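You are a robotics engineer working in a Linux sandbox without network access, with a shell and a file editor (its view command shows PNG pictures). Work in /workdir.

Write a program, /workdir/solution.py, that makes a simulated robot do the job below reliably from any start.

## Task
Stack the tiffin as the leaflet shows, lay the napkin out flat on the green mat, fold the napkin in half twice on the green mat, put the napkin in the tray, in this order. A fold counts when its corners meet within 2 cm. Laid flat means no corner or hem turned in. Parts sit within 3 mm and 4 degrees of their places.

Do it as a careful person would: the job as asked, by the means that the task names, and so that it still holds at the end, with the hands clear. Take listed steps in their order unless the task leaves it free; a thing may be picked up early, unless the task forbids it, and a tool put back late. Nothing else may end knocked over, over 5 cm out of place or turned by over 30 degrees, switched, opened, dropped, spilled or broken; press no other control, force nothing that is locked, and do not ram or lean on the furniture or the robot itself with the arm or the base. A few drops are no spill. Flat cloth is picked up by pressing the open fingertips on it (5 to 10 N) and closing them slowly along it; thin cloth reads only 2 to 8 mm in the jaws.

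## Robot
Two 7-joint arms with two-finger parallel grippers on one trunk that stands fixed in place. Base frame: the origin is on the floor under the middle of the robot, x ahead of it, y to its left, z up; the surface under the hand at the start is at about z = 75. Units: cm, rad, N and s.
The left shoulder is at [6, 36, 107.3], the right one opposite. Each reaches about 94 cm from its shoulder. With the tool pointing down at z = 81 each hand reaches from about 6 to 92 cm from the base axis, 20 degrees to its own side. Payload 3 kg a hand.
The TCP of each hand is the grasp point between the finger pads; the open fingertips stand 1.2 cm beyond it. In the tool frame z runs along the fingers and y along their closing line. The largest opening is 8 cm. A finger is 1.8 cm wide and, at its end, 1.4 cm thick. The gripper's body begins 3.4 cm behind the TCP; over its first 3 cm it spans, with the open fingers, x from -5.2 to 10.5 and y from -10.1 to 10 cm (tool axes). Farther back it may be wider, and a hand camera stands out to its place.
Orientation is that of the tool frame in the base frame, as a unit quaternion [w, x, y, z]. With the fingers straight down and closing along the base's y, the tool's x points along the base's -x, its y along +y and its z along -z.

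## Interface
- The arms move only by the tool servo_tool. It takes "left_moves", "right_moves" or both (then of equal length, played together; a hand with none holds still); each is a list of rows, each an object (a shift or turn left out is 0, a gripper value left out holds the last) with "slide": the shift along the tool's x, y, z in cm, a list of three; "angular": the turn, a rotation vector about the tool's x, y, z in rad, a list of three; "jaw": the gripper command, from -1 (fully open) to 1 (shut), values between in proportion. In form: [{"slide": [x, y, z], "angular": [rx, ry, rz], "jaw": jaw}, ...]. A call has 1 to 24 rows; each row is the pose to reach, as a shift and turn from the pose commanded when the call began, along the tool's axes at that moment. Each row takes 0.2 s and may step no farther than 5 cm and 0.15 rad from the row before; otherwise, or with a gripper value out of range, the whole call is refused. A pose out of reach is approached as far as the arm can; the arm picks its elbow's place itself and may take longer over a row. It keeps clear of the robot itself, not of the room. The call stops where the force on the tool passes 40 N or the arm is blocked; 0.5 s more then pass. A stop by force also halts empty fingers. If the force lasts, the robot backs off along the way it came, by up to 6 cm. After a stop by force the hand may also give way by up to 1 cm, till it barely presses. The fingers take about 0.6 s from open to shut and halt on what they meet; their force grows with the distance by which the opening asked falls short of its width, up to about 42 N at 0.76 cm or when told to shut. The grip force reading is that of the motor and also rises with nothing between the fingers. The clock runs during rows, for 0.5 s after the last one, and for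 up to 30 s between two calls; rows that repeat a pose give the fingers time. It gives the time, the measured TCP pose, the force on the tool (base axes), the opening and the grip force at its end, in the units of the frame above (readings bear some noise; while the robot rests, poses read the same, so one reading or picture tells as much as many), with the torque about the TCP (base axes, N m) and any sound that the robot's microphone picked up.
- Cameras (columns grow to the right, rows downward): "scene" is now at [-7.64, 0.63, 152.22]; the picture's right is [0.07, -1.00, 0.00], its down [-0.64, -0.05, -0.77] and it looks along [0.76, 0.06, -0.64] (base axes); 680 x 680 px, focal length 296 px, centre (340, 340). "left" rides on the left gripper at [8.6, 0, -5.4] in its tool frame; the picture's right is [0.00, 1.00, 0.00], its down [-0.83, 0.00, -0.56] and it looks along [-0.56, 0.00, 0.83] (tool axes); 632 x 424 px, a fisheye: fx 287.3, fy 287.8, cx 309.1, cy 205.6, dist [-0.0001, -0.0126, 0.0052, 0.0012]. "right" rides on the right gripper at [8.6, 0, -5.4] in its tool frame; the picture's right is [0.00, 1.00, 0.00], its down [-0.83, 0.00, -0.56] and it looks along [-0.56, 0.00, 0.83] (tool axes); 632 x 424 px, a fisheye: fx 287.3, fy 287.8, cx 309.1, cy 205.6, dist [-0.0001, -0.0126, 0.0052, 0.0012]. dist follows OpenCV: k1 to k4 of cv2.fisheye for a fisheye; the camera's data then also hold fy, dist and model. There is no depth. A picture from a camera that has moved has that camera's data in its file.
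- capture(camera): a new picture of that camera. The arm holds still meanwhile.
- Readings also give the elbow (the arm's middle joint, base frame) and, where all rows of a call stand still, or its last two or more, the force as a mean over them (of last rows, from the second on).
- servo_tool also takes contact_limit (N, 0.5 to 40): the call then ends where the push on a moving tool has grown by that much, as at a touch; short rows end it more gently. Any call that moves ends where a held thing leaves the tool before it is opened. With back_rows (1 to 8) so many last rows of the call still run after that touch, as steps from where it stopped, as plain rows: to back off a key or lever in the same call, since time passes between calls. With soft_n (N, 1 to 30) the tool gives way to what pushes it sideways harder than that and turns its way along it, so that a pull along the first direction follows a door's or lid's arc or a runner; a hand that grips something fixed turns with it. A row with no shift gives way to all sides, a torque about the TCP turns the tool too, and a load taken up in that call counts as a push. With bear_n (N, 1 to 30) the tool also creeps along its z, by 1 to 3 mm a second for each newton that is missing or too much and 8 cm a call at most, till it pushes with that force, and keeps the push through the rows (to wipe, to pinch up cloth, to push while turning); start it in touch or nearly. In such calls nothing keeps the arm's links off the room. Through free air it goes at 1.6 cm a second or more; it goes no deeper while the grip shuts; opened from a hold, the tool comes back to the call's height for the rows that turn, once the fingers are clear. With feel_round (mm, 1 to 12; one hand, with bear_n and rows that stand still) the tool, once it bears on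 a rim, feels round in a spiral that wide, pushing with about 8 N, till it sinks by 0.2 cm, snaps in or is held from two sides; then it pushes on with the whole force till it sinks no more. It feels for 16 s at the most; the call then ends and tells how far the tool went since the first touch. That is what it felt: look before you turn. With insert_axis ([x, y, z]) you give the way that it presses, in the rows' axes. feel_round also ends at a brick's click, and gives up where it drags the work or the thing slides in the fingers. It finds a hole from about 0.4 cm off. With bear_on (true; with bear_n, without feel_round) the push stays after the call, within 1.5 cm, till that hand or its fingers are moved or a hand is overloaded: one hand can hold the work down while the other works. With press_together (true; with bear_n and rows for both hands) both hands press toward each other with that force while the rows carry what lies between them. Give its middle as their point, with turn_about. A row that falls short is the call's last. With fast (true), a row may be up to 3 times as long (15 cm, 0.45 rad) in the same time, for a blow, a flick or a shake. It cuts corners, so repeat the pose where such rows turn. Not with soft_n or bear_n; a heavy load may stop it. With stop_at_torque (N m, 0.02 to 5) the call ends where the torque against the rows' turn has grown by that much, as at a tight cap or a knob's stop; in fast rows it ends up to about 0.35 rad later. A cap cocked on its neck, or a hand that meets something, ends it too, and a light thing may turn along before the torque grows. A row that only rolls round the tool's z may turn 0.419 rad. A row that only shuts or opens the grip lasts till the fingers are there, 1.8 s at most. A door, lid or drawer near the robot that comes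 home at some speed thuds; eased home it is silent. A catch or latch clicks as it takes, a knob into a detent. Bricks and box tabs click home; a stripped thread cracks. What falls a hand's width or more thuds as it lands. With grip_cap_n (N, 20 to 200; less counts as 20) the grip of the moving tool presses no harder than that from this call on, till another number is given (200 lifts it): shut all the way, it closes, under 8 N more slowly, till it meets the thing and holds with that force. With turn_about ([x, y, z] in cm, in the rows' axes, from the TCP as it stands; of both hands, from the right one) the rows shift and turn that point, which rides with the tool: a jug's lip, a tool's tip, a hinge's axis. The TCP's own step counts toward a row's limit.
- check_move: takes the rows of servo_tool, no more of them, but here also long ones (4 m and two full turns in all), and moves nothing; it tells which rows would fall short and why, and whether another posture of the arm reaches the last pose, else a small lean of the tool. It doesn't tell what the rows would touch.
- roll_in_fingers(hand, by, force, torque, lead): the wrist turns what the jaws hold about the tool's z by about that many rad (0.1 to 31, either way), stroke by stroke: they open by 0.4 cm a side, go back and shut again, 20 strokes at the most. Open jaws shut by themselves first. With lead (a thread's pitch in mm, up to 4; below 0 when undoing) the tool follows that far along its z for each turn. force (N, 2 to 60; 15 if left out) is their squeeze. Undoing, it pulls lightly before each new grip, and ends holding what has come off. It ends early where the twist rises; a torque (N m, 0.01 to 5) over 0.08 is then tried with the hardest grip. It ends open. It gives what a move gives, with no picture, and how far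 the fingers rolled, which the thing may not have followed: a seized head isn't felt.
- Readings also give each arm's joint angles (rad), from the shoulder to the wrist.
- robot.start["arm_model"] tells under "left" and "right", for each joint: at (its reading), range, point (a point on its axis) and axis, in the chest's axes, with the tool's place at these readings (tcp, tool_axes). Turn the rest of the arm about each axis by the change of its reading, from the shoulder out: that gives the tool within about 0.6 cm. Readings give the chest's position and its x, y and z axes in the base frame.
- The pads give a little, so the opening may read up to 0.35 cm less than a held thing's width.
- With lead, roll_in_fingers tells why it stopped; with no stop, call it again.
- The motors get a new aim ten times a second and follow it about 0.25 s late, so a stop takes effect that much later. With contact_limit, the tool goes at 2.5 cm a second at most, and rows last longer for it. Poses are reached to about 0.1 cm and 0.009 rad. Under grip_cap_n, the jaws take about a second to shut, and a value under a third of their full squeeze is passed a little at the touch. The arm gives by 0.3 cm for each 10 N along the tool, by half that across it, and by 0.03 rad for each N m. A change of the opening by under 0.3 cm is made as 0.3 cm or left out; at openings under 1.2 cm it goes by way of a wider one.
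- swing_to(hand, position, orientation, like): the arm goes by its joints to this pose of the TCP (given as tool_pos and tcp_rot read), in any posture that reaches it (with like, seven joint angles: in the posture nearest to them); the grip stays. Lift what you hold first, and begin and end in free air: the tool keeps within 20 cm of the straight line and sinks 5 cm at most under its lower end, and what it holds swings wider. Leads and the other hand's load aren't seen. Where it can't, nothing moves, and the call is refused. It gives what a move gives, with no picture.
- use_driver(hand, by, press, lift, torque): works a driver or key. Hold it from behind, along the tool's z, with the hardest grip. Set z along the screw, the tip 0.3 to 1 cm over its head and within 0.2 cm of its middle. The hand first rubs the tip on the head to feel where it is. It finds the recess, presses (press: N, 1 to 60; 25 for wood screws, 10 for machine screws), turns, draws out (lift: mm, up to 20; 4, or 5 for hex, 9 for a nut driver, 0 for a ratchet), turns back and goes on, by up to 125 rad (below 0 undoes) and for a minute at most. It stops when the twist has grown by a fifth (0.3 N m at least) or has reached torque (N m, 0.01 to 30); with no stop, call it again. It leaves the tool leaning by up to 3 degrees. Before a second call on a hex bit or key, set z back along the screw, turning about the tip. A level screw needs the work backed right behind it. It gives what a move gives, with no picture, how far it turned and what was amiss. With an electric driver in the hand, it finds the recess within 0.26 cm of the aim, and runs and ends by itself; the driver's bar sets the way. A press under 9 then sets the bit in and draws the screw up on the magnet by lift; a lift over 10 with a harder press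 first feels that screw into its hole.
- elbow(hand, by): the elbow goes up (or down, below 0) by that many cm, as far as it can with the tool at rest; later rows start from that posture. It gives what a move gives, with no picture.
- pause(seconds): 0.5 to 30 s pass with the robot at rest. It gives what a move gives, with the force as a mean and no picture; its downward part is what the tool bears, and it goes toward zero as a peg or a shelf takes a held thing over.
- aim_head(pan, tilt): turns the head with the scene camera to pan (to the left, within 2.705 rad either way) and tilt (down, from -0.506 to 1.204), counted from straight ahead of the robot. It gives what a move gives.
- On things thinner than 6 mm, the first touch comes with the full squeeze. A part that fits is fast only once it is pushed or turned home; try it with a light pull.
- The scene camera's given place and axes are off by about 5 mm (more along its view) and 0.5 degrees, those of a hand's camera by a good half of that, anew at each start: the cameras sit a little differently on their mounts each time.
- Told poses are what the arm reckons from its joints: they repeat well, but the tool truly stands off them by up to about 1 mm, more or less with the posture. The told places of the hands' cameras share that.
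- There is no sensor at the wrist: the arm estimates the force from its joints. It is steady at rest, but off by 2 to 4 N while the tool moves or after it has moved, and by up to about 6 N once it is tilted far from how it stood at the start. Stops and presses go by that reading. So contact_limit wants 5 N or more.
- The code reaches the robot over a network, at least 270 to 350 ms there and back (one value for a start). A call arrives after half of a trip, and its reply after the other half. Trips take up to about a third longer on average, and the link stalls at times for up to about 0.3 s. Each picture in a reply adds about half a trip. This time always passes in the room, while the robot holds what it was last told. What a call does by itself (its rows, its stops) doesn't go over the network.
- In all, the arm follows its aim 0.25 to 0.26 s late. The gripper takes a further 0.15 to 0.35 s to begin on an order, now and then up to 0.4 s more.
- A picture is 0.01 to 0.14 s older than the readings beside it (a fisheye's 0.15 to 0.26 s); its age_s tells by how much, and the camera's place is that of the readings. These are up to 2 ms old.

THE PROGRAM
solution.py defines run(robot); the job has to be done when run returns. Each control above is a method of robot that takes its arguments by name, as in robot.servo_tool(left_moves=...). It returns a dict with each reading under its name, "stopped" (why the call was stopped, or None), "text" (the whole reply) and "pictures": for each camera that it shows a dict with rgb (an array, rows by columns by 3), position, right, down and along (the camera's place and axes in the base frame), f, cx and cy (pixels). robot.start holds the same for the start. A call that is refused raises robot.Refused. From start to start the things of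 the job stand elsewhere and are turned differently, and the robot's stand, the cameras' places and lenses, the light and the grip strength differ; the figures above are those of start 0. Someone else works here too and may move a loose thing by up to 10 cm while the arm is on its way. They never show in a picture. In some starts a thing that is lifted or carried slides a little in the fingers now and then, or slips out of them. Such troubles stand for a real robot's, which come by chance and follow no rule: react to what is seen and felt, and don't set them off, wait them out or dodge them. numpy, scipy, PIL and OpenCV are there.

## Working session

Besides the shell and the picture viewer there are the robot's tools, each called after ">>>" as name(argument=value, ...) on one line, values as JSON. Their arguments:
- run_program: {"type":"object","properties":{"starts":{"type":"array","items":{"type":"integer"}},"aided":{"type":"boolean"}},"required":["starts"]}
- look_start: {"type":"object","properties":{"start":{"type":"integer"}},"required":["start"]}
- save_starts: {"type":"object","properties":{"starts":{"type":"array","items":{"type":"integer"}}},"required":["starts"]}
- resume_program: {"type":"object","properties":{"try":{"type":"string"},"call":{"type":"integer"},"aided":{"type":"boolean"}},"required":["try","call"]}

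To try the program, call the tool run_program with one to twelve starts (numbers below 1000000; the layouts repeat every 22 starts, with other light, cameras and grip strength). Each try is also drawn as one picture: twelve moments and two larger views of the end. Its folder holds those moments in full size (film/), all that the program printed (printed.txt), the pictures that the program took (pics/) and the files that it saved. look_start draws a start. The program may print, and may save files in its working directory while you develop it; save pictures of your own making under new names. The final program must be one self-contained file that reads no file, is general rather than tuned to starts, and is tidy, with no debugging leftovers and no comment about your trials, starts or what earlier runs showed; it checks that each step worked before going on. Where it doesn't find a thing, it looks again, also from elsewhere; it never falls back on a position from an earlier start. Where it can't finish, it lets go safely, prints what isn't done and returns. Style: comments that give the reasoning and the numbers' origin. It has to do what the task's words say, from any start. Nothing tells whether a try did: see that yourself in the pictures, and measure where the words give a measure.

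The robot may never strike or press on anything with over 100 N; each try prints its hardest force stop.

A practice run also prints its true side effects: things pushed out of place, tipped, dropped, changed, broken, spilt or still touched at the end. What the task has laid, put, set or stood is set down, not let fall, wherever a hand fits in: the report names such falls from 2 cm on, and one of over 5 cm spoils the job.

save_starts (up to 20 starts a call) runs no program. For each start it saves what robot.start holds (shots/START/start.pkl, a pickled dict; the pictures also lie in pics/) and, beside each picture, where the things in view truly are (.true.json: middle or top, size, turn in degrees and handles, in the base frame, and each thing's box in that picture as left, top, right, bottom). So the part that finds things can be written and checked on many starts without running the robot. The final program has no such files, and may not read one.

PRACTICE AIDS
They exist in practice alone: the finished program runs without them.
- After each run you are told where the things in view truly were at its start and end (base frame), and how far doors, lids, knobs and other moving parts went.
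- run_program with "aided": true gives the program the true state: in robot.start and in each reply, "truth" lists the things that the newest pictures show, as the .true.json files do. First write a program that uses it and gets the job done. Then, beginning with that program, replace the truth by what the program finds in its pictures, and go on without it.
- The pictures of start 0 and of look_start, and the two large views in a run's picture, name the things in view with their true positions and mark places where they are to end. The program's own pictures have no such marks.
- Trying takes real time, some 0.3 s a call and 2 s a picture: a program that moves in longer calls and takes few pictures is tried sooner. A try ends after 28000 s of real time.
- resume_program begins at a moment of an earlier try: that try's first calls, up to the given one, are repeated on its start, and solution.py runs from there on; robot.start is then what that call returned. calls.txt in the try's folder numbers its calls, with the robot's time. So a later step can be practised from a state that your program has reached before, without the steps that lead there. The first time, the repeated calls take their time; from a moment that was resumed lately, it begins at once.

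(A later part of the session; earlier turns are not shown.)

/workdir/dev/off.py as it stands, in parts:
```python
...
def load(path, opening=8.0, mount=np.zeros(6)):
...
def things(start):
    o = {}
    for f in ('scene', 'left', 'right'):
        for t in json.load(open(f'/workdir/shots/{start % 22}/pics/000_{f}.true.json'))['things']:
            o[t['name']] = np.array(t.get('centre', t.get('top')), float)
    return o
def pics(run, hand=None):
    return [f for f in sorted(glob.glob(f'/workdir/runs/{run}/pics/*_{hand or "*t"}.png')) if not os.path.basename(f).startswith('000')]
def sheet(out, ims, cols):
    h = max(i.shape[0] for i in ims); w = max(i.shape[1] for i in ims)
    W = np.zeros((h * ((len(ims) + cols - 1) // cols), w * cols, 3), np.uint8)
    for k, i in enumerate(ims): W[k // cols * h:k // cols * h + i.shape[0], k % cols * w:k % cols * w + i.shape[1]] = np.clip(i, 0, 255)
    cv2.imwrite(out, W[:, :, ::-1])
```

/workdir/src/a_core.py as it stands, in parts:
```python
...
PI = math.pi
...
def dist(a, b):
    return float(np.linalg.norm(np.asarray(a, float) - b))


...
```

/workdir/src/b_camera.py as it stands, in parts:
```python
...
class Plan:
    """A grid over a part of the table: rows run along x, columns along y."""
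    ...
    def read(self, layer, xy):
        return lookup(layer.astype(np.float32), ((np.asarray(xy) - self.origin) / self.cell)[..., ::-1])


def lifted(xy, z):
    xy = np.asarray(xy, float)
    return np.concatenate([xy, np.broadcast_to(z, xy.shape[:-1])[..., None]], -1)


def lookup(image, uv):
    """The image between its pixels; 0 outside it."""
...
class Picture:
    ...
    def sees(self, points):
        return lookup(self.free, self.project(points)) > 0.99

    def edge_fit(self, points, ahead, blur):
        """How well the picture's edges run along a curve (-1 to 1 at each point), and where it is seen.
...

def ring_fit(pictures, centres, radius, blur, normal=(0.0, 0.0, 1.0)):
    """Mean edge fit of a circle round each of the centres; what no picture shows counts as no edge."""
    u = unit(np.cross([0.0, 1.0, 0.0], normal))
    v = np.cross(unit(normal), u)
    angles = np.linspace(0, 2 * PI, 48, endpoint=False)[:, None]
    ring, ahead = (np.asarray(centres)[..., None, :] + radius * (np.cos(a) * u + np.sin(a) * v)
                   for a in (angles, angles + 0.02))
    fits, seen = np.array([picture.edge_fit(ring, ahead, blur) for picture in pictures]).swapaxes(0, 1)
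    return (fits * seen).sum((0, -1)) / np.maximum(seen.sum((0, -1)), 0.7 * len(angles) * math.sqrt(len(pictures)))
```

```bash
cd /workdir && cat dev/e2.py && cat dev/t3.py | head -60 && cat dev/mont.py dev/ov.py dev/last.sh && ls runs/039_start0/pics && nproc && free -g
```

```text
def truth(r, name):
    for t in r['truth']:
        if t['name'] == name and 'centre' in t:
            return t

def show(robot, cam, names):
    r = robot.capture(camera=cam)
    for n in names:
        t = truth(r, n)
        if t: print('   TRUE', n, t['centre'], t.get('tilt'), t.get('foot_top_z'), t.get('yaw'))
    return r

def run(robot):
    b = Bot(robot)
    S = robot.start
    print(type(S['truth']), S['truth'][0])
    C = np.array([58.0, 27.0])
    h = 'left'
    top = 75.9
    for name, phi in (('rice tin', 180), ('dal tin', 45), ('stew tin', 90)):
        c = np.array(truth(S, name)['centre'][:2])
        a = math.radians(phi)
        g = c + 4.7 * np.array([math.cos(a), math.sin(a)])
        R = down(a - math.pi / 2)
        b.go(h, [*g, 96], R, w=2.0)
        b.go(h, [*g, 82]); show(robot, h, [name])
        b.go(h, [*g, 79.2], step=1, contact_limit=6); b.say('down', h)
        b.grip(h, 0, 3); b.say('shut', h); show(robot, h, [name])
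        b.go(h, [*g, 83], step=1); b.say('lift', h); show(robot, h, [name])
        b.go(h, [*g, 96], step=2)
        b.go(h, [C[0] - 4.7, C[1], 96], down(math.pi / 2), step=2, turn=0.1); b.say('over', h); show(robot, h, [name, 'tiffin carrier'])
        b.go(h, [C[0] - 4.7, C[1], top + 4.2 + 1.0], step=1, contact_limit=8); b.say('near', h); show(robot, h, [name, 'tiffin carrier'])
        b.go(h, [C[0] - 4.7, C[1], top + 4.2 - 1.2], step=0.2, contact_limit=6); b.say('touch', h); show(robot, h, [name, 'tiffin carrier'])
        b.grip(h, 1.5, 3); b.say('open', h)
        b.go(h, [C[0] - 4.7, C[1], 96], step=2); r = show(robot, h, [name, 'tiffin carrier'])
        top = truth(r, name)['foot_top_z'][1]
    name = 'tiffin lid'
    c = np.array(truth(S, name)['centre'][:2])
    b.go(h, [*c, 96], down(0), w=5)
    b.go(h, [*c, 78.0], step=2, contact_limit=6); b.say('down', h); show(robot, h, [name])
    b.grip(h, 0, 3); b.say('shut', h)
    b.go(h, [*c, 96], step=2); show(robot, h, [name])
    b.go(h, [*C, 96], step=2)
    b.go(h, [*C, top + 2], step=0.3, contact_limit=6); b.say('touch', h); show(robot, h, [name])
    b.grip(h, 5, 3)
    b.go(h, [*C, 100], step=2)
    b.go(h, [42, 27, 90], down(0, 0.5)); show(robot, h, ['rice tin', 'dal tin', 'stew tin', name, 'tiffin carrier'])
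exec(open('/workdir/dev/off.py').read())
import pickle
C = pickle.load(open('/workdir/dev/cal039.pkl', 'rb'))
S = [0, 1, 3, 5, 6, 7, 10, 12, 16, 21]
V = {s: [load(f, 8, C[s][1]['left']) for f in pics(f'039_start{s}', 'left')] for s in S}
for name, off, rs, zs in (('rice tin', 0, np.arange(4.4, 5.0, .1), np.arange(79.0, 80.1, .2)), ('stew tin', 0, np.arange(4.4, 5.0, .1), np.arange(79.0, 80.1, .2)), ('tiffin lid', 0, np.arange(4.4, 5.1, .1), np.arange(75.0, 76.5, .2)), ('tiffin carrier', -0.65, np.arange(4.6, 5.5, .1), np.arange(75.0, 76.7, .2))):
    M = np.zeros((len(zs), len(rs)))
    for s in S:
        c = things(s)[name][:2] + [off, 0]
        for j, r in enumerate(rs): M[:, j] += ring_fit(V[s], lifted(np.tile(c, (len(zs), 1)), zs), r, 0.5) / len(S)
    print(name, rs); 
    for z, row in zip(zs, M): print('  %.1f' % z, row)
# side views of the carrier
ims = []
for f, axis in (('021', 0), ('024', 0), ('030', 1), ('028', 1)):
    p = load(f'/workdir/runs/003_start0/pics/{f}_left.png', 8, C[0][1]['left'])
    Z, U = np.meshgrid(np.arange(91, 74, -1 / 28), np.arange(-8, 8, 1 / 28), indexing='ij')
    P = np.stack([58 + 0 * U, 27 + U, Z], -1) if axis == 0 else np.stack([58 + U, 27 - 5.1 + 0 * U, Z], -1)
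    im = np.ascontiguousarray(p.colours(P))
    for k in range(0, 17): im[k * 28, :6] = 255, 0, 0; im[:6, min(k * 28, im.shape[1] - 1)] = 255, 0, 0
    ims.append(im)
sheet('/workdir/v/a.png', ims, 4)
import sys
from PIL import Image, ImageDraw
out=sys.argv[1]; cols=int(sys.argv[2]); sc=float(sys.argv[3]); fs=sys.argv[4:]
ims=[]
for f in fs:
    im=Image.open(f).convert('RGB')
    if f.endswith(('left.png','right.png')): im=im.rotate(180)
    im=im.resize((int(im.width*sc),int(im.height*sc)),Image.LANCZOS)
    ImageDraw.Draw(im).text((3,3),'/'.join(f.split('/')[-3:]),fill=(255,255,0))
    ims.append(im)
w=max(i.width for i in ims);h=max(i.height for i in ims)
W=Image.new('RGB',(w*cols,h*((len(ims)+cols-1)//cols)))
for k,i in enumerate(ims): W.paste(i,((k%cols)*w,(k//cols)*h))
W.save(out)
import sys; sys.path.insert(0,'/workdir/dev')
from cam import *
out=sys.argv[1]; cols=int(sys.argv[2]); s=float(sys.argv[3]); box=eval(sys.argv[4]); ims=[]
for f in sys.argv[5:]:
    p=load(f); im=np.ascontiguousarray(ortho(p,*box,s=s)[:,:,::-1])
    q=f.split('/'); cv2.putText(im,q[-3]+' '+q[-1][:-4],(3,12),0,0.4,(0,255,255),1)
    ims.append(im)
while len(ims)%cols: ims.append(ims[0]*0)
cv2.imwrite(out,np.vstack([np.hstack(ims[i:i+cols]) for i in range(0,len(ims),cols)]))
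#!/bin/bash
# usage: last.sh N cols scale
cd /workdir; date; R=$(ls -d runs/* | tail -1); echo $R; cut -c1-190 $R/log.txt; tail -1 $R/calls.txt
python3 dev/mont.py v/a.png $2 $3 $(ls $R/pics/*t.png | tail -$1)
000_left.json
000_left.png
000_right.json
000_right.png
000_scene.json
000_scene.png
002_left.json
002_left.png
005_left.json
005_left.png
008_left.json
008_left.png
010_left.json
010_left.png
013_left.json
013_left.png
015_right.json
015_right.png
018_right.json
018_right.png
021_right.json
021_right.png
023_right.json
023_right.png
2
               total        used        free      shared  buff/cache   available
Mem:               3           0           3           0           0           3
Swap:              0           0           0
```

```bash
cd /workdir && python3 dev/mont.py v/a.png 3 0.8 $(ls runs/039_start5/pics/*t.png | grep -v /000)
```

```text
(no output)
```

View /workdir/v/a.png

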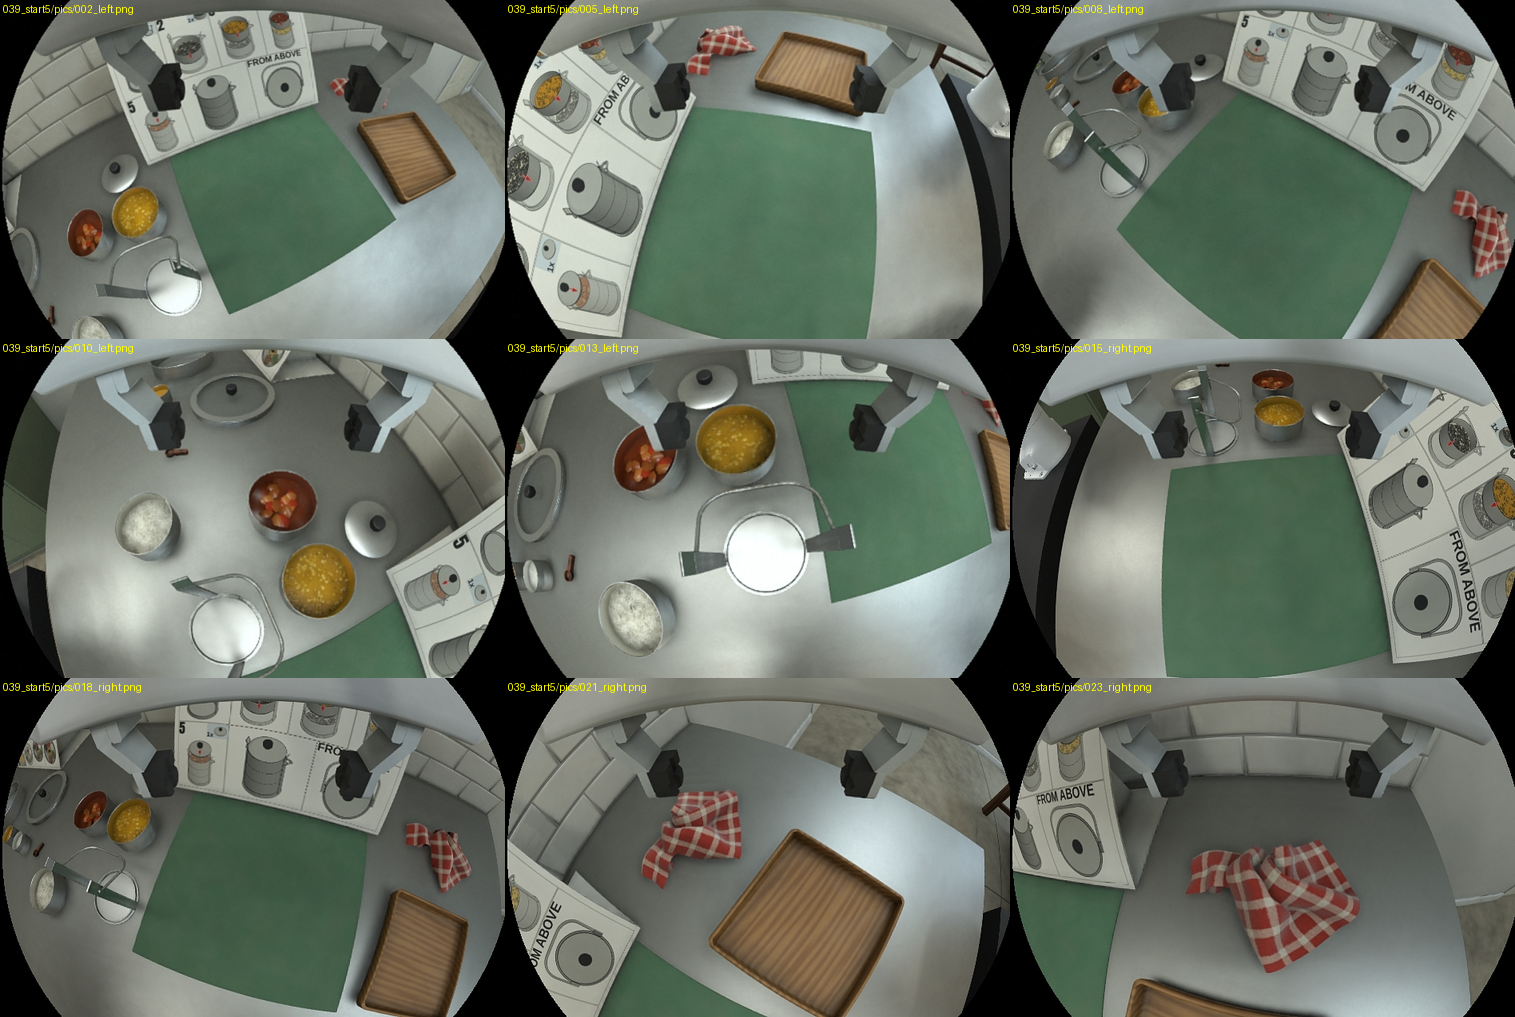

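```bash
cd /workdir && cat > dev/t4.py <<'E'
exec(open('/workdir/dev/off.py').read())
from PIL import Image
ims=[]
for s in range(22):
    t=[t for t in json.load(open(f'/workdir/shots/{s}/pics/000_scene.true.json'))['things'] if 'leaflet' in t['name']]
    im=cv2.imread(f'/workdir/shots/{s}/pics/000_scene.png')[:,:,::-1]
    b=[int(v) for v in t[0]['box']]
    if s==0: print(t)
    ims.append(cv2.resize(im[b[1]:b[3],b[0]:b[2]],(250,170),interpolation=cv2.INTER_CUBIC))
sheet('/workdir/v/a.png',ims,6)
for s in range(22):
    T=things(s); print(s,*[T[k][:2] for k in ('tiffin carrier','rice tin','dal tin','stew tin','tiffin lid')], [ (k,T[k][:2]) for k in T if 'leaf' in k][0][1])
E
python3 dev/t4.py
```

```text
Traceback (most recent call last):
  File "/workdir/dev/t4.py", line 7, in <module>
    b=[int(v) for v in t[0]['box']]
                       ~^^^
IndexError: list index out of range
```

View /workdir/v/a.png

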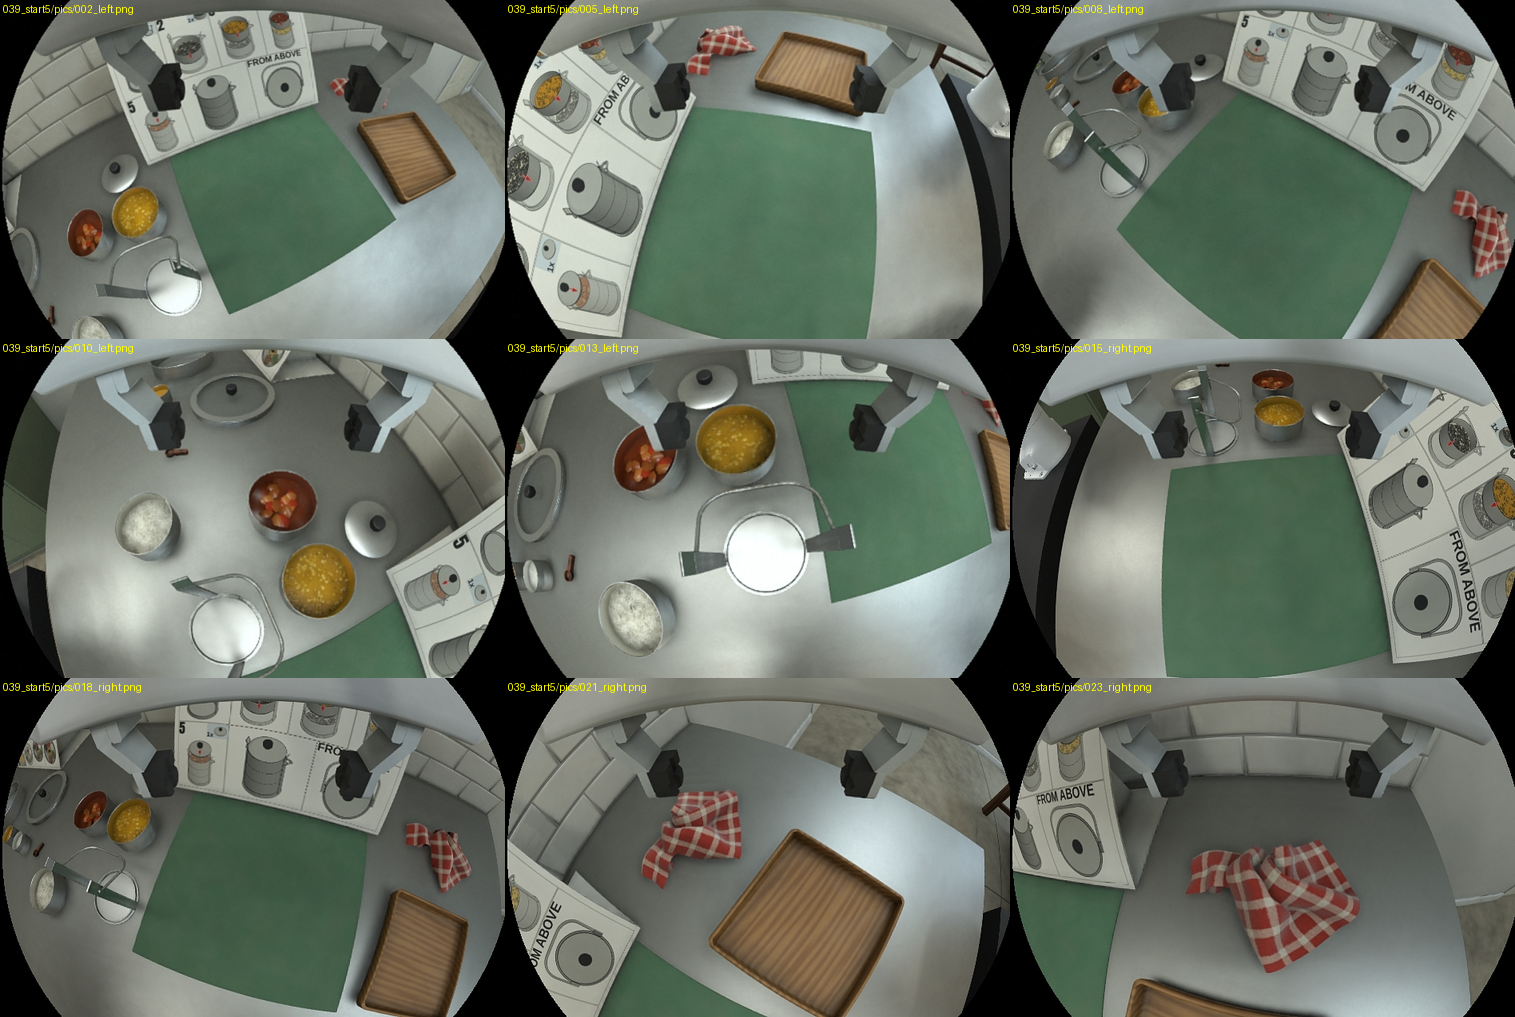

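```bash
cd /workdir && cat > dev/t4.py <<'E'
exec(open('/workdir/dev/off.py').read())
print(list(things(0)))
ims=[]
for s in range(22):
    T=things(s); y0=T['green mat'][1]
    d=json.load(open(f'/workdir/shots/{s}/pics/000_scene.json'))
    im=cv2.imread(f'/workdir/shots/{s}/pics/000_scene.png')[:,:,::-1]
    Z,Y=np.meshgrid(np.linspace(102,75,150),np.linspace(y0+25,y0-21,250),indexing='ij')
    P=np.stack([83.7+0.6*(Z-75),Y,Z],-1)-d['position']
    L=P@np.array([d['right'],d['down'],d['along']]).T
    ims.append(lookup(im,L[...,:2]/L[...,2:]*d['f']+[d['cx'],d['cy']]))
    print(s,*[T[k][:2]-[0,y0-2.5] for k in ('tiffin carrier','rice tin','dal tin','stew tin','tiffin lid')],y0)
sheet('/workdir/v/a.png',ims,6)
E
python3 dev/t4.py
```

```text
['rice tin', 'dal tin', 'stew tin', 'tiffin lid', 'napkin', 'green mat', 'tray', 'tiffin carrier', 'spice scoop', 'salt cup']
0 [58.7 27. ] [54.9 39.4] [72.2 27. ] [66.4 43.2] [85.  38.6] 2.5
1 [58.7 27. ] [45.2 37.4] [71.8 26.8] [69.9 41.5] [84.2 38.3] -7.5
2 [58.7 27. ] [56.4 43. ] [72.5 27. ] [70.7 41.3] [84.5 35. ] 2.5
3 [58.7 27. ] [53.2 43.3] [71.3 28.1] [69.2 44.3] [86.  34.3] 2.5
4 [58.7 27. ] [56.5 44.5] [72.5 27. ] [70.  43.8] [85.9 33.6] 2.5
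5 [58.7 27. ] [52.  44.4] [71.5 28.4] [71.7 40.2] [84.1 31.9] 2.5
6 [58.7 27. ] [54.4 40.8] [72.5 27. ] [68.7 44.4] [86.  36.8] 12.5
7 [58.7 27. ] [54.2 41.7] [72.5 27. ] [68.6 43.9] [84.  39.1] 12.5
8 [58.7 27. ] [56.4 41.8] [71.3 27.9] [71.3 40.2] [85.7 38. ] 2.5
9 [58.7 27. ] [54.  41.2] [71.9 26.9] [67.6 45. ] [86.3 34. ] 12.5
10 [58.7 27. ] [44.8 36. ] [71.4 27.9] [64.9 40.9] [81.  39.8] 2.5
11 [58.7 27. ] [57.8 45.1] [72.5 27. ] [70.9 40.3] [83.8 33.1] 12.5
12 [58.7 27. ] [45.5 31.8] [72.  26.9] [65.  42.2] [85.8 35.4] 12.5Traceback (most recent call last):
  File "/workdir/dev/t4.py", line 12, in <module>
    print(s,*[T[k][:2]-[0,y0-2.5] for k in ('tiffin carrier','rice tin','dal tin','stew tin','tiffin lid')],y0)
              ~^^^
KeyError: 'tiffin carrier'
```

View /workdir/v/a.png

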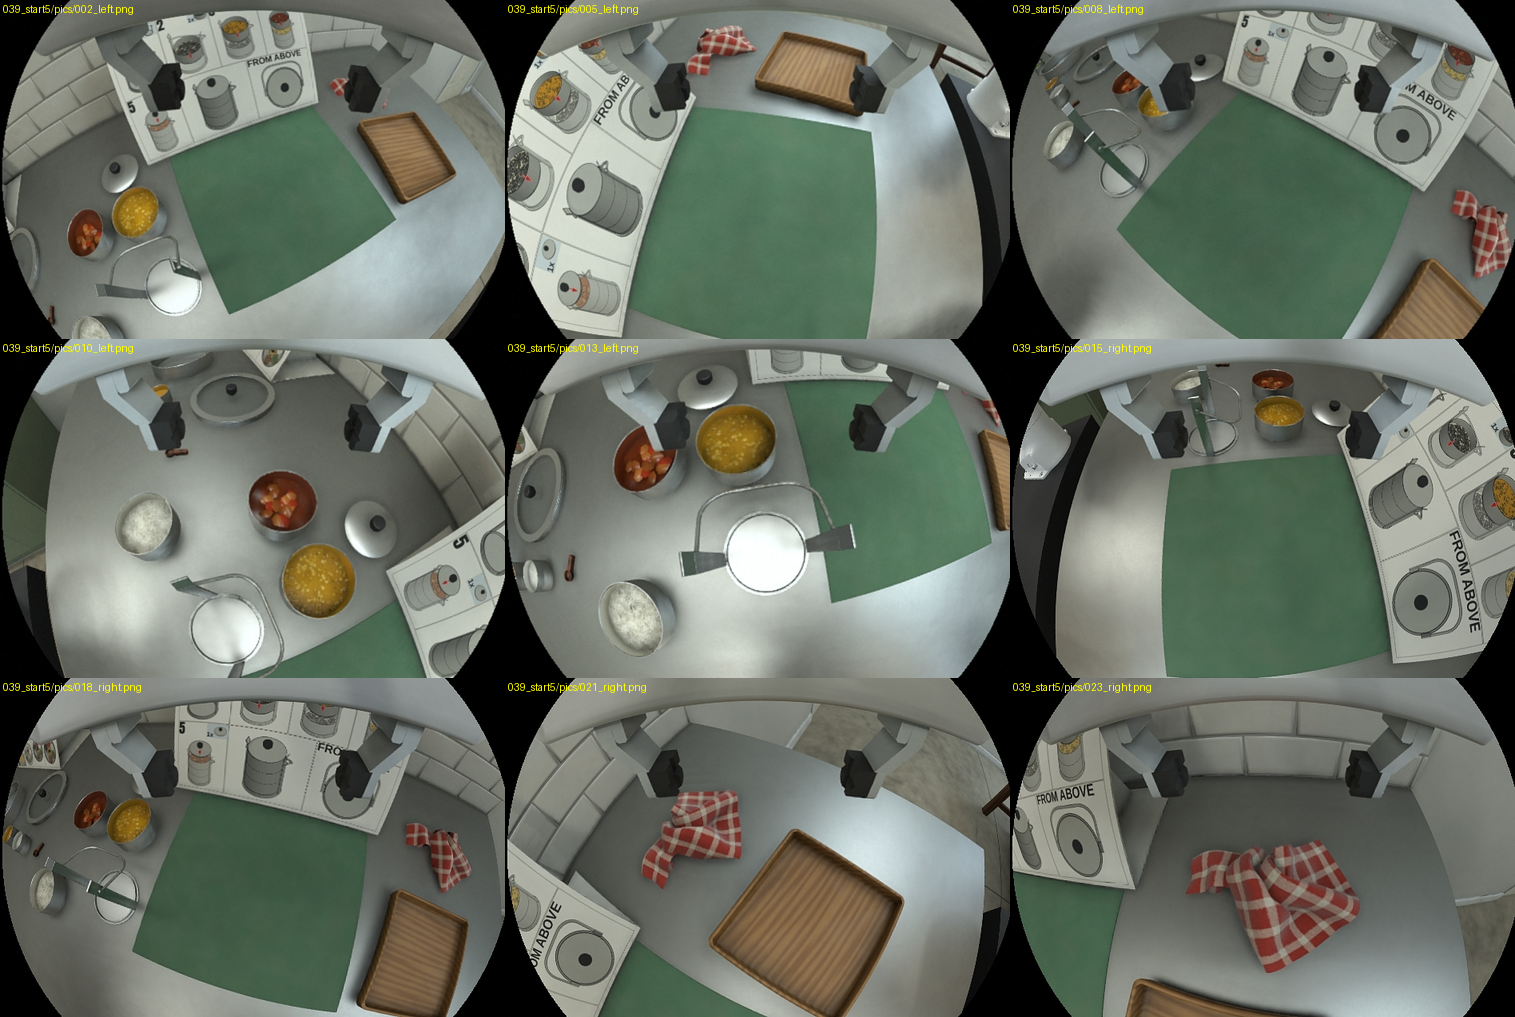

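```bash
cd /workdir && rm -f v/a.png && sed -i 's/^    print(s,\*\[T\[k\].*$/    if s>12: print(s,*[T[k][:2]-[0,y0-2.5] for k in ("rice tin","dal tin","stew tin","tiffin lid") if k in T],y0)/' dev/t4.py && python3 dev/t4.py
```

```text
['rice tin', 'dal tin', 'stew tin', 'tiffin lid', 'napkin', 'green mat', 'tray', 'tiffin carrier', 'spice scoop', 'salt cup']
13 [56.9 41.1] [72.1 27.1] [71.7 43.6] [84.9 37.3] 2.5
14 [49.9 41.2] [72.5 27. ] [68.5 40.7] [83.7 33. ] 2.5
15 [53.  41.4] [72.5 27. ] [69.9 43.9] [85.2 37.8] 2.5
16 [45.  41.1] [71.7 27.2] [66.4 43.2] [80.6 39.7] 12.5
17 [57.  41.2] [71. 27.] [70.7 43.8] [85.6 34.8] 2.5
18 [49.7 43.4] [71.8 28. ] [69.8 41.9] [85.3 37.4] 12.5
19 [54.1 41.7] [72.5 27. ] [66.6 42.6] [79.9 41.8] 22.5
20 [55.5 43. ] [71.6 27.5] [67.5 43.1] [80.7 40.7] 12.5
21 [54.2 42.7] [71.7 27.8] [68.4 41.6] [84.  33.4] 2.5
```

View /workdir/v/a.png

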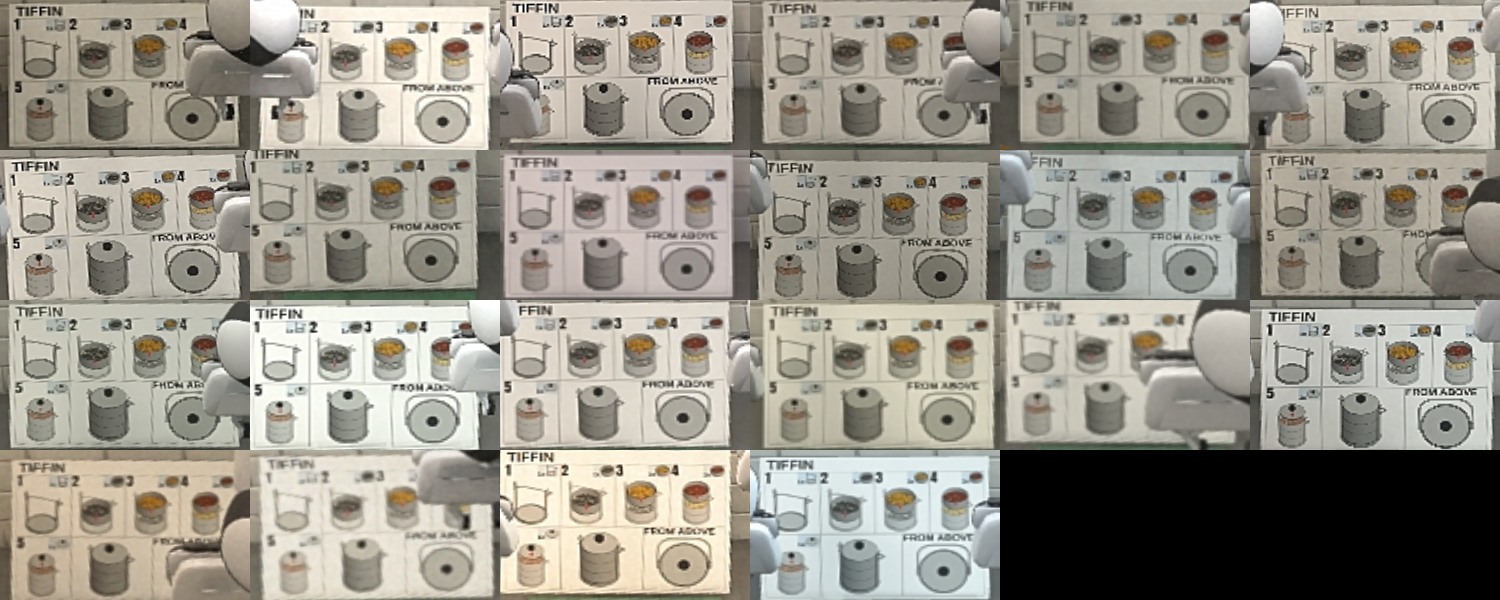

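```bash
cd /workdir && python3 - <<'E'
s=open('src/b_camera.py').read()
i=s.index('def ring_fit')
open('src/b_camera.py','w').write(s[:i].rstrip()+'\n')
E
cat > src/c_find.py <<'E'


# ---------------------------------------------------------------- finding the tiffin's parts

def circle(radius, z, count=40):
    """A wire is an array of [points, points a little farther along it]."""
    angles = np.linspace(0, 2 * PI, count, endpoint=False) + np.array([[0.0], [0.02]])
    return lifted(radius * np.stack([np.cos(angles), np.sin(angles)], -1), z)


def wire_fit(pictures, wire, places, blur):
    """Mean edge fit of the wire at each of the places; what no picture shows counts as no edge."""
    points, ahead = (np.asarray(places)[..., None, :] + part for part in wire)
    fits, seen = np.array([picture.edge_fit(points, ahead, blur) for picture in pictures]).swapaxes(0, 1)
    return (fits * seen).sum((0, -1)) / np.maximum(seen.sum((0, -1)), 0.7 * wire.shape[1] * math.sqrt(len(pictures)))


def best_places(pictures, wire, centre, half, count=1):
    """The places within `half` of the centre where the wire fits best, as [(fit, xy), ...]."""
    xy = Plan(centre, half, 0.4).xy
    fit = np.array([wire_fit(pictures, wire, lifted(row, 0.0), 2.0) for row in xy])
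    peaks = np.argwhere(fit == ndimage.maximum_filter(fit, 9))
    found = []
    for peak in peaks[np.argsort(-fit[tuple(peaks.T)])[:count]]:
        near = Plan(xy[tuple(peak)], 0.42, 0.06).xy.reshape(-1, 2)
        close = wire_fit(pictures, wire, lifted(near, 0.0), 0.8)
        found.append((close.max(), near[close.argmax()]))
    return sorted(found, key=lambda place: -place[0])


def colour_at(pictures, xy, radius, z):
    """The usual colour on a level circle, over all the pictures that show it."""
    points = circle(radius, z)[0] + lifted(xy, 0.0)
    colours = np.concatenate([picture.colours(points)[picture.sees(points)] for picture in pictures])
    return np.median(colours, 0) + 1 if len(colours) else np.ones(3)
E
cat > dev/t5.py <<'E'
exec(open('/workdir/dev/off.py').read())
import pickle, time
C = pickle.load(open('/workdir/dev/cal039.pkl', 'rb'))
for s in [0, 1, 3, 5, 6, 7, 10, 12, 13, 16, 19, 21]:
    V=[load(f, 8, C[s][1]['left']) for f in pics(f'039_start{s}', 'left')]
    mat=C[s][0]; T=things(s); T['tiffin carrier']=np.array([58,T['green mat'][1]+24.5,0])
    t=time.time()
    who=lambda xy:(lambda k:k[:9].split()[-1 if 'tiffin' in k else 0]+' %.2f'%dist(T[k][:2],xy) if dist(T[k][:2],xy)<1.5 else '-')(min(T,key=lambda k:dist(T[k][:2],xy)))
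    print(s,'TIN',' | '.join('%.2f %s %s'%(f,who(xy),(lambda c:(c/c[0])[1:])(colour_at(V,xy,2,78.5))) for f,xy in best_places(V,circle(4.68,79.55),mat[:2]+(0,36),(30,22),8)[:5]))
    print('   LOW',' | '.join('%.2f %s %.2f'%(f,who(xy),colour_at(V,xy,0.5,78.4).sum()/colour_at(V,xy,3,76.4).sum()) for f,xy in best_places(V,circle(4.7,75.7),mat[:2]+(0,36),(30,22),8)[:5]),'%.1f'%(time.time()-t))
E
python3 dev/t5.py
```

```text
0 TIN 0.54 dal 0.21 [0.71 0.17] | 0.52 stew 0.11 [0.44 0.2 ] | 0.41 rice 0.16 [0.94 0.81] | 0.21 - [0.95 0.84] | 0.15 - [0.96 0.84]
   LOW 0.54 li 0.07 0.46 | 0.36 ca 0.45 0.93 | 0.27 - 1.05 | 0.27 - 1.06 | 0.23 - 0.97 1.2
1 TIN 0.59 dal 0.18 [0.7  0.17] | 0.56 stew 0.15 [0.41 0.19] | 0.44 rice 0.20 [0.92 0.81] | 0.24 - [0.93 0.84] | 0.21 - [0.95 0.86]
   LOW 0.51 li 0.20 0.47 | 0.40 ca 0.03 0.98 | 0.34 rice 0.26 1.24 | 0.27 - 1.10 | 0.22 - 1.03 1.2
3 TIN 0.56 dal 0.15 [0.74 0.21] | 0.54 stew 0.26 [0.46 0.23] | 0.44 rice 0.31 [0.98 0.9 ] | 0.19 - [0.99 0.93] | 0.14 - [1.01 0.95]
   LOW 0.51 li 0.14 0.48 | 0.36 ca 0.11 1.00 | 0.27 - 1.04 | 0.27 - 0.80 | 0.26 - 1.09 1.2
5 TIN 0.56 dal 0.10 [0.78 0.2 ] | 0.55 stew 0.03 [0.42 0.2 ] | 0.45 rice 0.13 [1.02 0.92] | 0.19 - [1.04 0.96] | 0.15 - [1.05 0.96]
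   LOW 0.53 li 0.11 0.45 | 0.38 ca 0.06 0.97 | 0.28 - 1.07 | 0.26 - 1.05 | 0.25 - 1.06 1.2
6 TIN 0.56 dal 0.14 [0.7  0.18] | 0.55 stew 0.23 [0.43 0.21] | 0.43 rice 0.13 [0.94 0.84] | 0.20 - [0.83 0.76] | 0.15 - [0.95 0.86]
   LOW 0.42 li 0.33 0.49 | 0.40 ca 0.14 0.89 | 0.25 stew 1.11 1.10 | 0.23 - 1.04 | 0.23 - 1.05 1.2
7 TIN 0.56 dal 0.18 [0.71 0.17] | 0.53 stew 0.20 [0.42 0.2 ] | 0.44 rice 0.16 [0.95 0.83] | 0.21 - [0.68 0.46] | 0.16 - [0.97 0.88]
   LOW 0.43 li 0.22 0.49 | 0.37 ca 0.15 0.88 | 0.26 - 1.09 | 0.26 stew 1.06 1.14 | 0.24 - 1.04 1.2
10 TIN 0.53 dal 0.14 [0.74 0.2 ] | 0.52 stew 0.33 [0.49 0.27] | 0.51 rice 0.30 [0.96 0.86] | 0.22 - [0.97 0.89] | 0.18 - [0.99 0.9 ]
   LOW 0.50 li 0.29 0.46 | 0.37 ca 0.56 0.97 | 0.30 - 1.12 | 0.27 rice 0.29 1.17 | 0.19 - 1.16 1.2
12 TIN 0.57 dal 0.14 [0.75 0.2 ] | 0.56 stew 0.08 [0.46 0.27] | 0.52 rice 0.11 [0.99 0.91] | 0.17 - [0.97 0.9 ] | 0.17 - [1.   0.95]
   LOW 0.53 li 0.12 0.47 | 0.40 ca 0.12 0.85 | 0.30 rice 0.06 1.10 | 0.23 - 1.08 | 0.22 stew 0.70 1.09 1.2
13 TIN 0.59 dal 0.11 [0.77 0.21] | 0.56 stew 0.20 [0.41 0.21] | 0.43 rice 0.21 [0.99 0.9 ] | 0.22 - [1.   0.93] | 0.14 - [1.02 0.96]
   LOW 0.54 li 0.21 0.45 | 0.41 ca 0.11 1.02 | 0.25 - 0.87 | 0.24 stew 1.05 1.16 | 0.23 - 1.08 1.2
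16 TIN 0.57 stew 0.07 [0.47 0.22] | 0.56 dal 0.11 [0.75 0.2 ] | 0.49 rice 0.12 [0.97 0.87] | 0.25 - [0.66 0.47] | 0.17 - [0.98 0.91]
   LOW 0.50 li 0.12 0.49 | 0.39 ca 0.16 0.89 | 0.26 rice 0.22 1.22 | 0.25 stew 0.97 0.93 | 0.24 dal 1.31 1.15 1.2
19 TIN 0.61 dal 0.06 [0.83 0.26] | 0.56 stew 0.24 [0.51 0.3 ] | 0.51 rice 0.09 [1. 1.] | 0.23 - [0.97 0.91] | 0.15 - [0.98 0.92]
   LOW 0.52 li 0.08 0.47 | 0.30 stew 1.44 1.24 | 0.30 - 1.00 | 0.30 ca 0.11 0.92 | 0.28 - 1.15 1.2
21 TIN 0.56 dal 0.20 [0.78 0.22] | 0.54 stew 0.11 [0.42 0.23] | 0.43 rice 0.04 [1.   0.93] | 0.18 - [1.02 0.98] | 0.15 - [1.03 1.  ]
   LOW 0.53 li 0.14 0.48 | 0.38 ca 0.10 0.99 | 0.29 - 1.07 | 0.27 - 1.05 | 0.22 - 1.01 1.2
```

```bash
cd /workdir && rm -f v/a.png && cat > dev/t6.py <<'E'
exec(open('/workdir/dev/off.py').read())
import pickle, time
C = pickle.load(open('/workdir/dev/cal039.pkl', 'rb'))
S=[0, 1, 3, 5, 6, 7, 10, 12, 13, 16, 19, 21]
V={s:[load(f, 8, C[s][1]['left']) for f in pics(f'039_start{s}', 'left')] for s in S}
def off(s): return C[s][0][:2]-things(s)['green mat'][:2]
def scan(name,wf,us,vs):
    M=np.zeros((len(vs),len(us)))
    for s in S:
        T=things(s); c=(np.array([58,T['green mat'][1]+24.5]) if name=='c' else T[name][:2])+off(s)
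        for i,v in enumerate(vs):
            for j,u in enumerate(us): M[i,j]+=wire_fit(V[s],wf(u,v),lifted(c,0.),0.5)/len(S)
    print(name,'     ',' '.join('%3d'%round(100*u) for u in us))
    for v,row in zip(vs,M): print('  %.2f'%v,' '.join('%3d'%round(100*x) for x in row))
scan('c',circle,np.arange(4.2,5.4,.1),np.arange(74.9,76.5,.2))
def posts(r,w):
    P=np.array([[a*w,b*r,z] for a in (1,-1) for b in (1,-1) for z in np.linspace(77,87,8)])
    return np.array([P,P+[0,0,0.1]])
scan('c',posts,np.arange(4.7,5.5,.1),np.arange(0.5,1.1,.1))
def bail(x,z):
    P=np.array([[x,y,z] for y in np.linspace(-2.5,2.5,10)])
    return np.array([P,P+[0,0.1,0]])
scan('c',bail,np.arange(5.4,7,.2),np.arange(81,85,.4))
scan('tiffin lid',circle,np.arange(0.8,1.5,.1),np.arange(77.6,78.8,.2))
print([off(s) for s in S])
E
python3 dev/t6.py; python3 dev/mont.py v/a.png 3 0.8 runs/004_start0/pics/{003,014,038,023,075,078}_left.png
```

```text
c       420 430 440 450 460 470 480 490 500 510 520 530 540
  74.90   9  13  22  36  43  37  31  33  29  26  26  21  14
  75.10   9  16  29  43  46  36  32  31  25  23  23  19  12
  75.30   9  20  36  49  45  33  32  29  22  22  21  15   9
  75.50  11  23  40  49  41  33  34  27  21  21  18  11   5
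  75.70  14  25  40  44  36  36  35  23  18  19  16   9   4
  75.90  16  27  38  38  34  37  31  20  18  17  14   9   4
  76.10  18  29  37  34  32  32  24  18  18  16  12   8   5
  76.30  21  31  34  30  30  26  18  17  17  15  11   8   5
c       470 480 490 500 510 520 530 540
  0.50  17  18  16  14  12  12  14  15
  0.60  27  30  30  27  24  23  24  23
  0.70  37  42  44  43  41  38  35  31
  0.80  35  41  47  50  49  46  41  36
  0.90  24  29  36  42  42  38  34  31
  1.00  14  16  22  26  25  22  20  19
  1.10   8   9  12  13  12  12  11   9
c       540 560 580 600 620 640 660 680
  81.00   6   0   6  16  22  39  39  26
  81.40   4   0   8  21  34  37  41  15
  81.80   3   1  11  30  38  46  28   6
  82.20   3   3  19  42  37  41  14   2
  82.60   4   9  29  39  45  23   8   3
  83.00   8  20  36  46  27  16   7   4
  83.40  17  26  35  38  14  15   8   4
  83.80  22  35  36  20  11  15   9   4
  84.20  31  28  22  13  11  17   9   5
  84.60  31  24  12  11  12  17   9   5
tiffin lid        80  90 100 110 120 130 140
  77.60  11  11  14  22  30  36  37
  77.80  15  16  18  23  30  36  38
  78.00  16  21  27  33  36  37  35
  78.20  16  25  34  41  41  37  29
  78.40  21  28  34  38  37  30  21
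  78.60  24  27  28  26  22  17  12
  78.80  20  19  16  12   8   6   4
[array([0.16, 0.13]), array([0.12, 0.01]), array([-0.01, -0.03]), array([0.09, 0.03]), array([0.03, 0.03]), array([0.01, 0.06]), array([ 0.12, -0.09]), array([-0.03,  0.08]), array([ 0.14, -0.05]), array([0.02, 0.01]), array([ 0.06, -0.01]), array([0.06, 0.11])]
```

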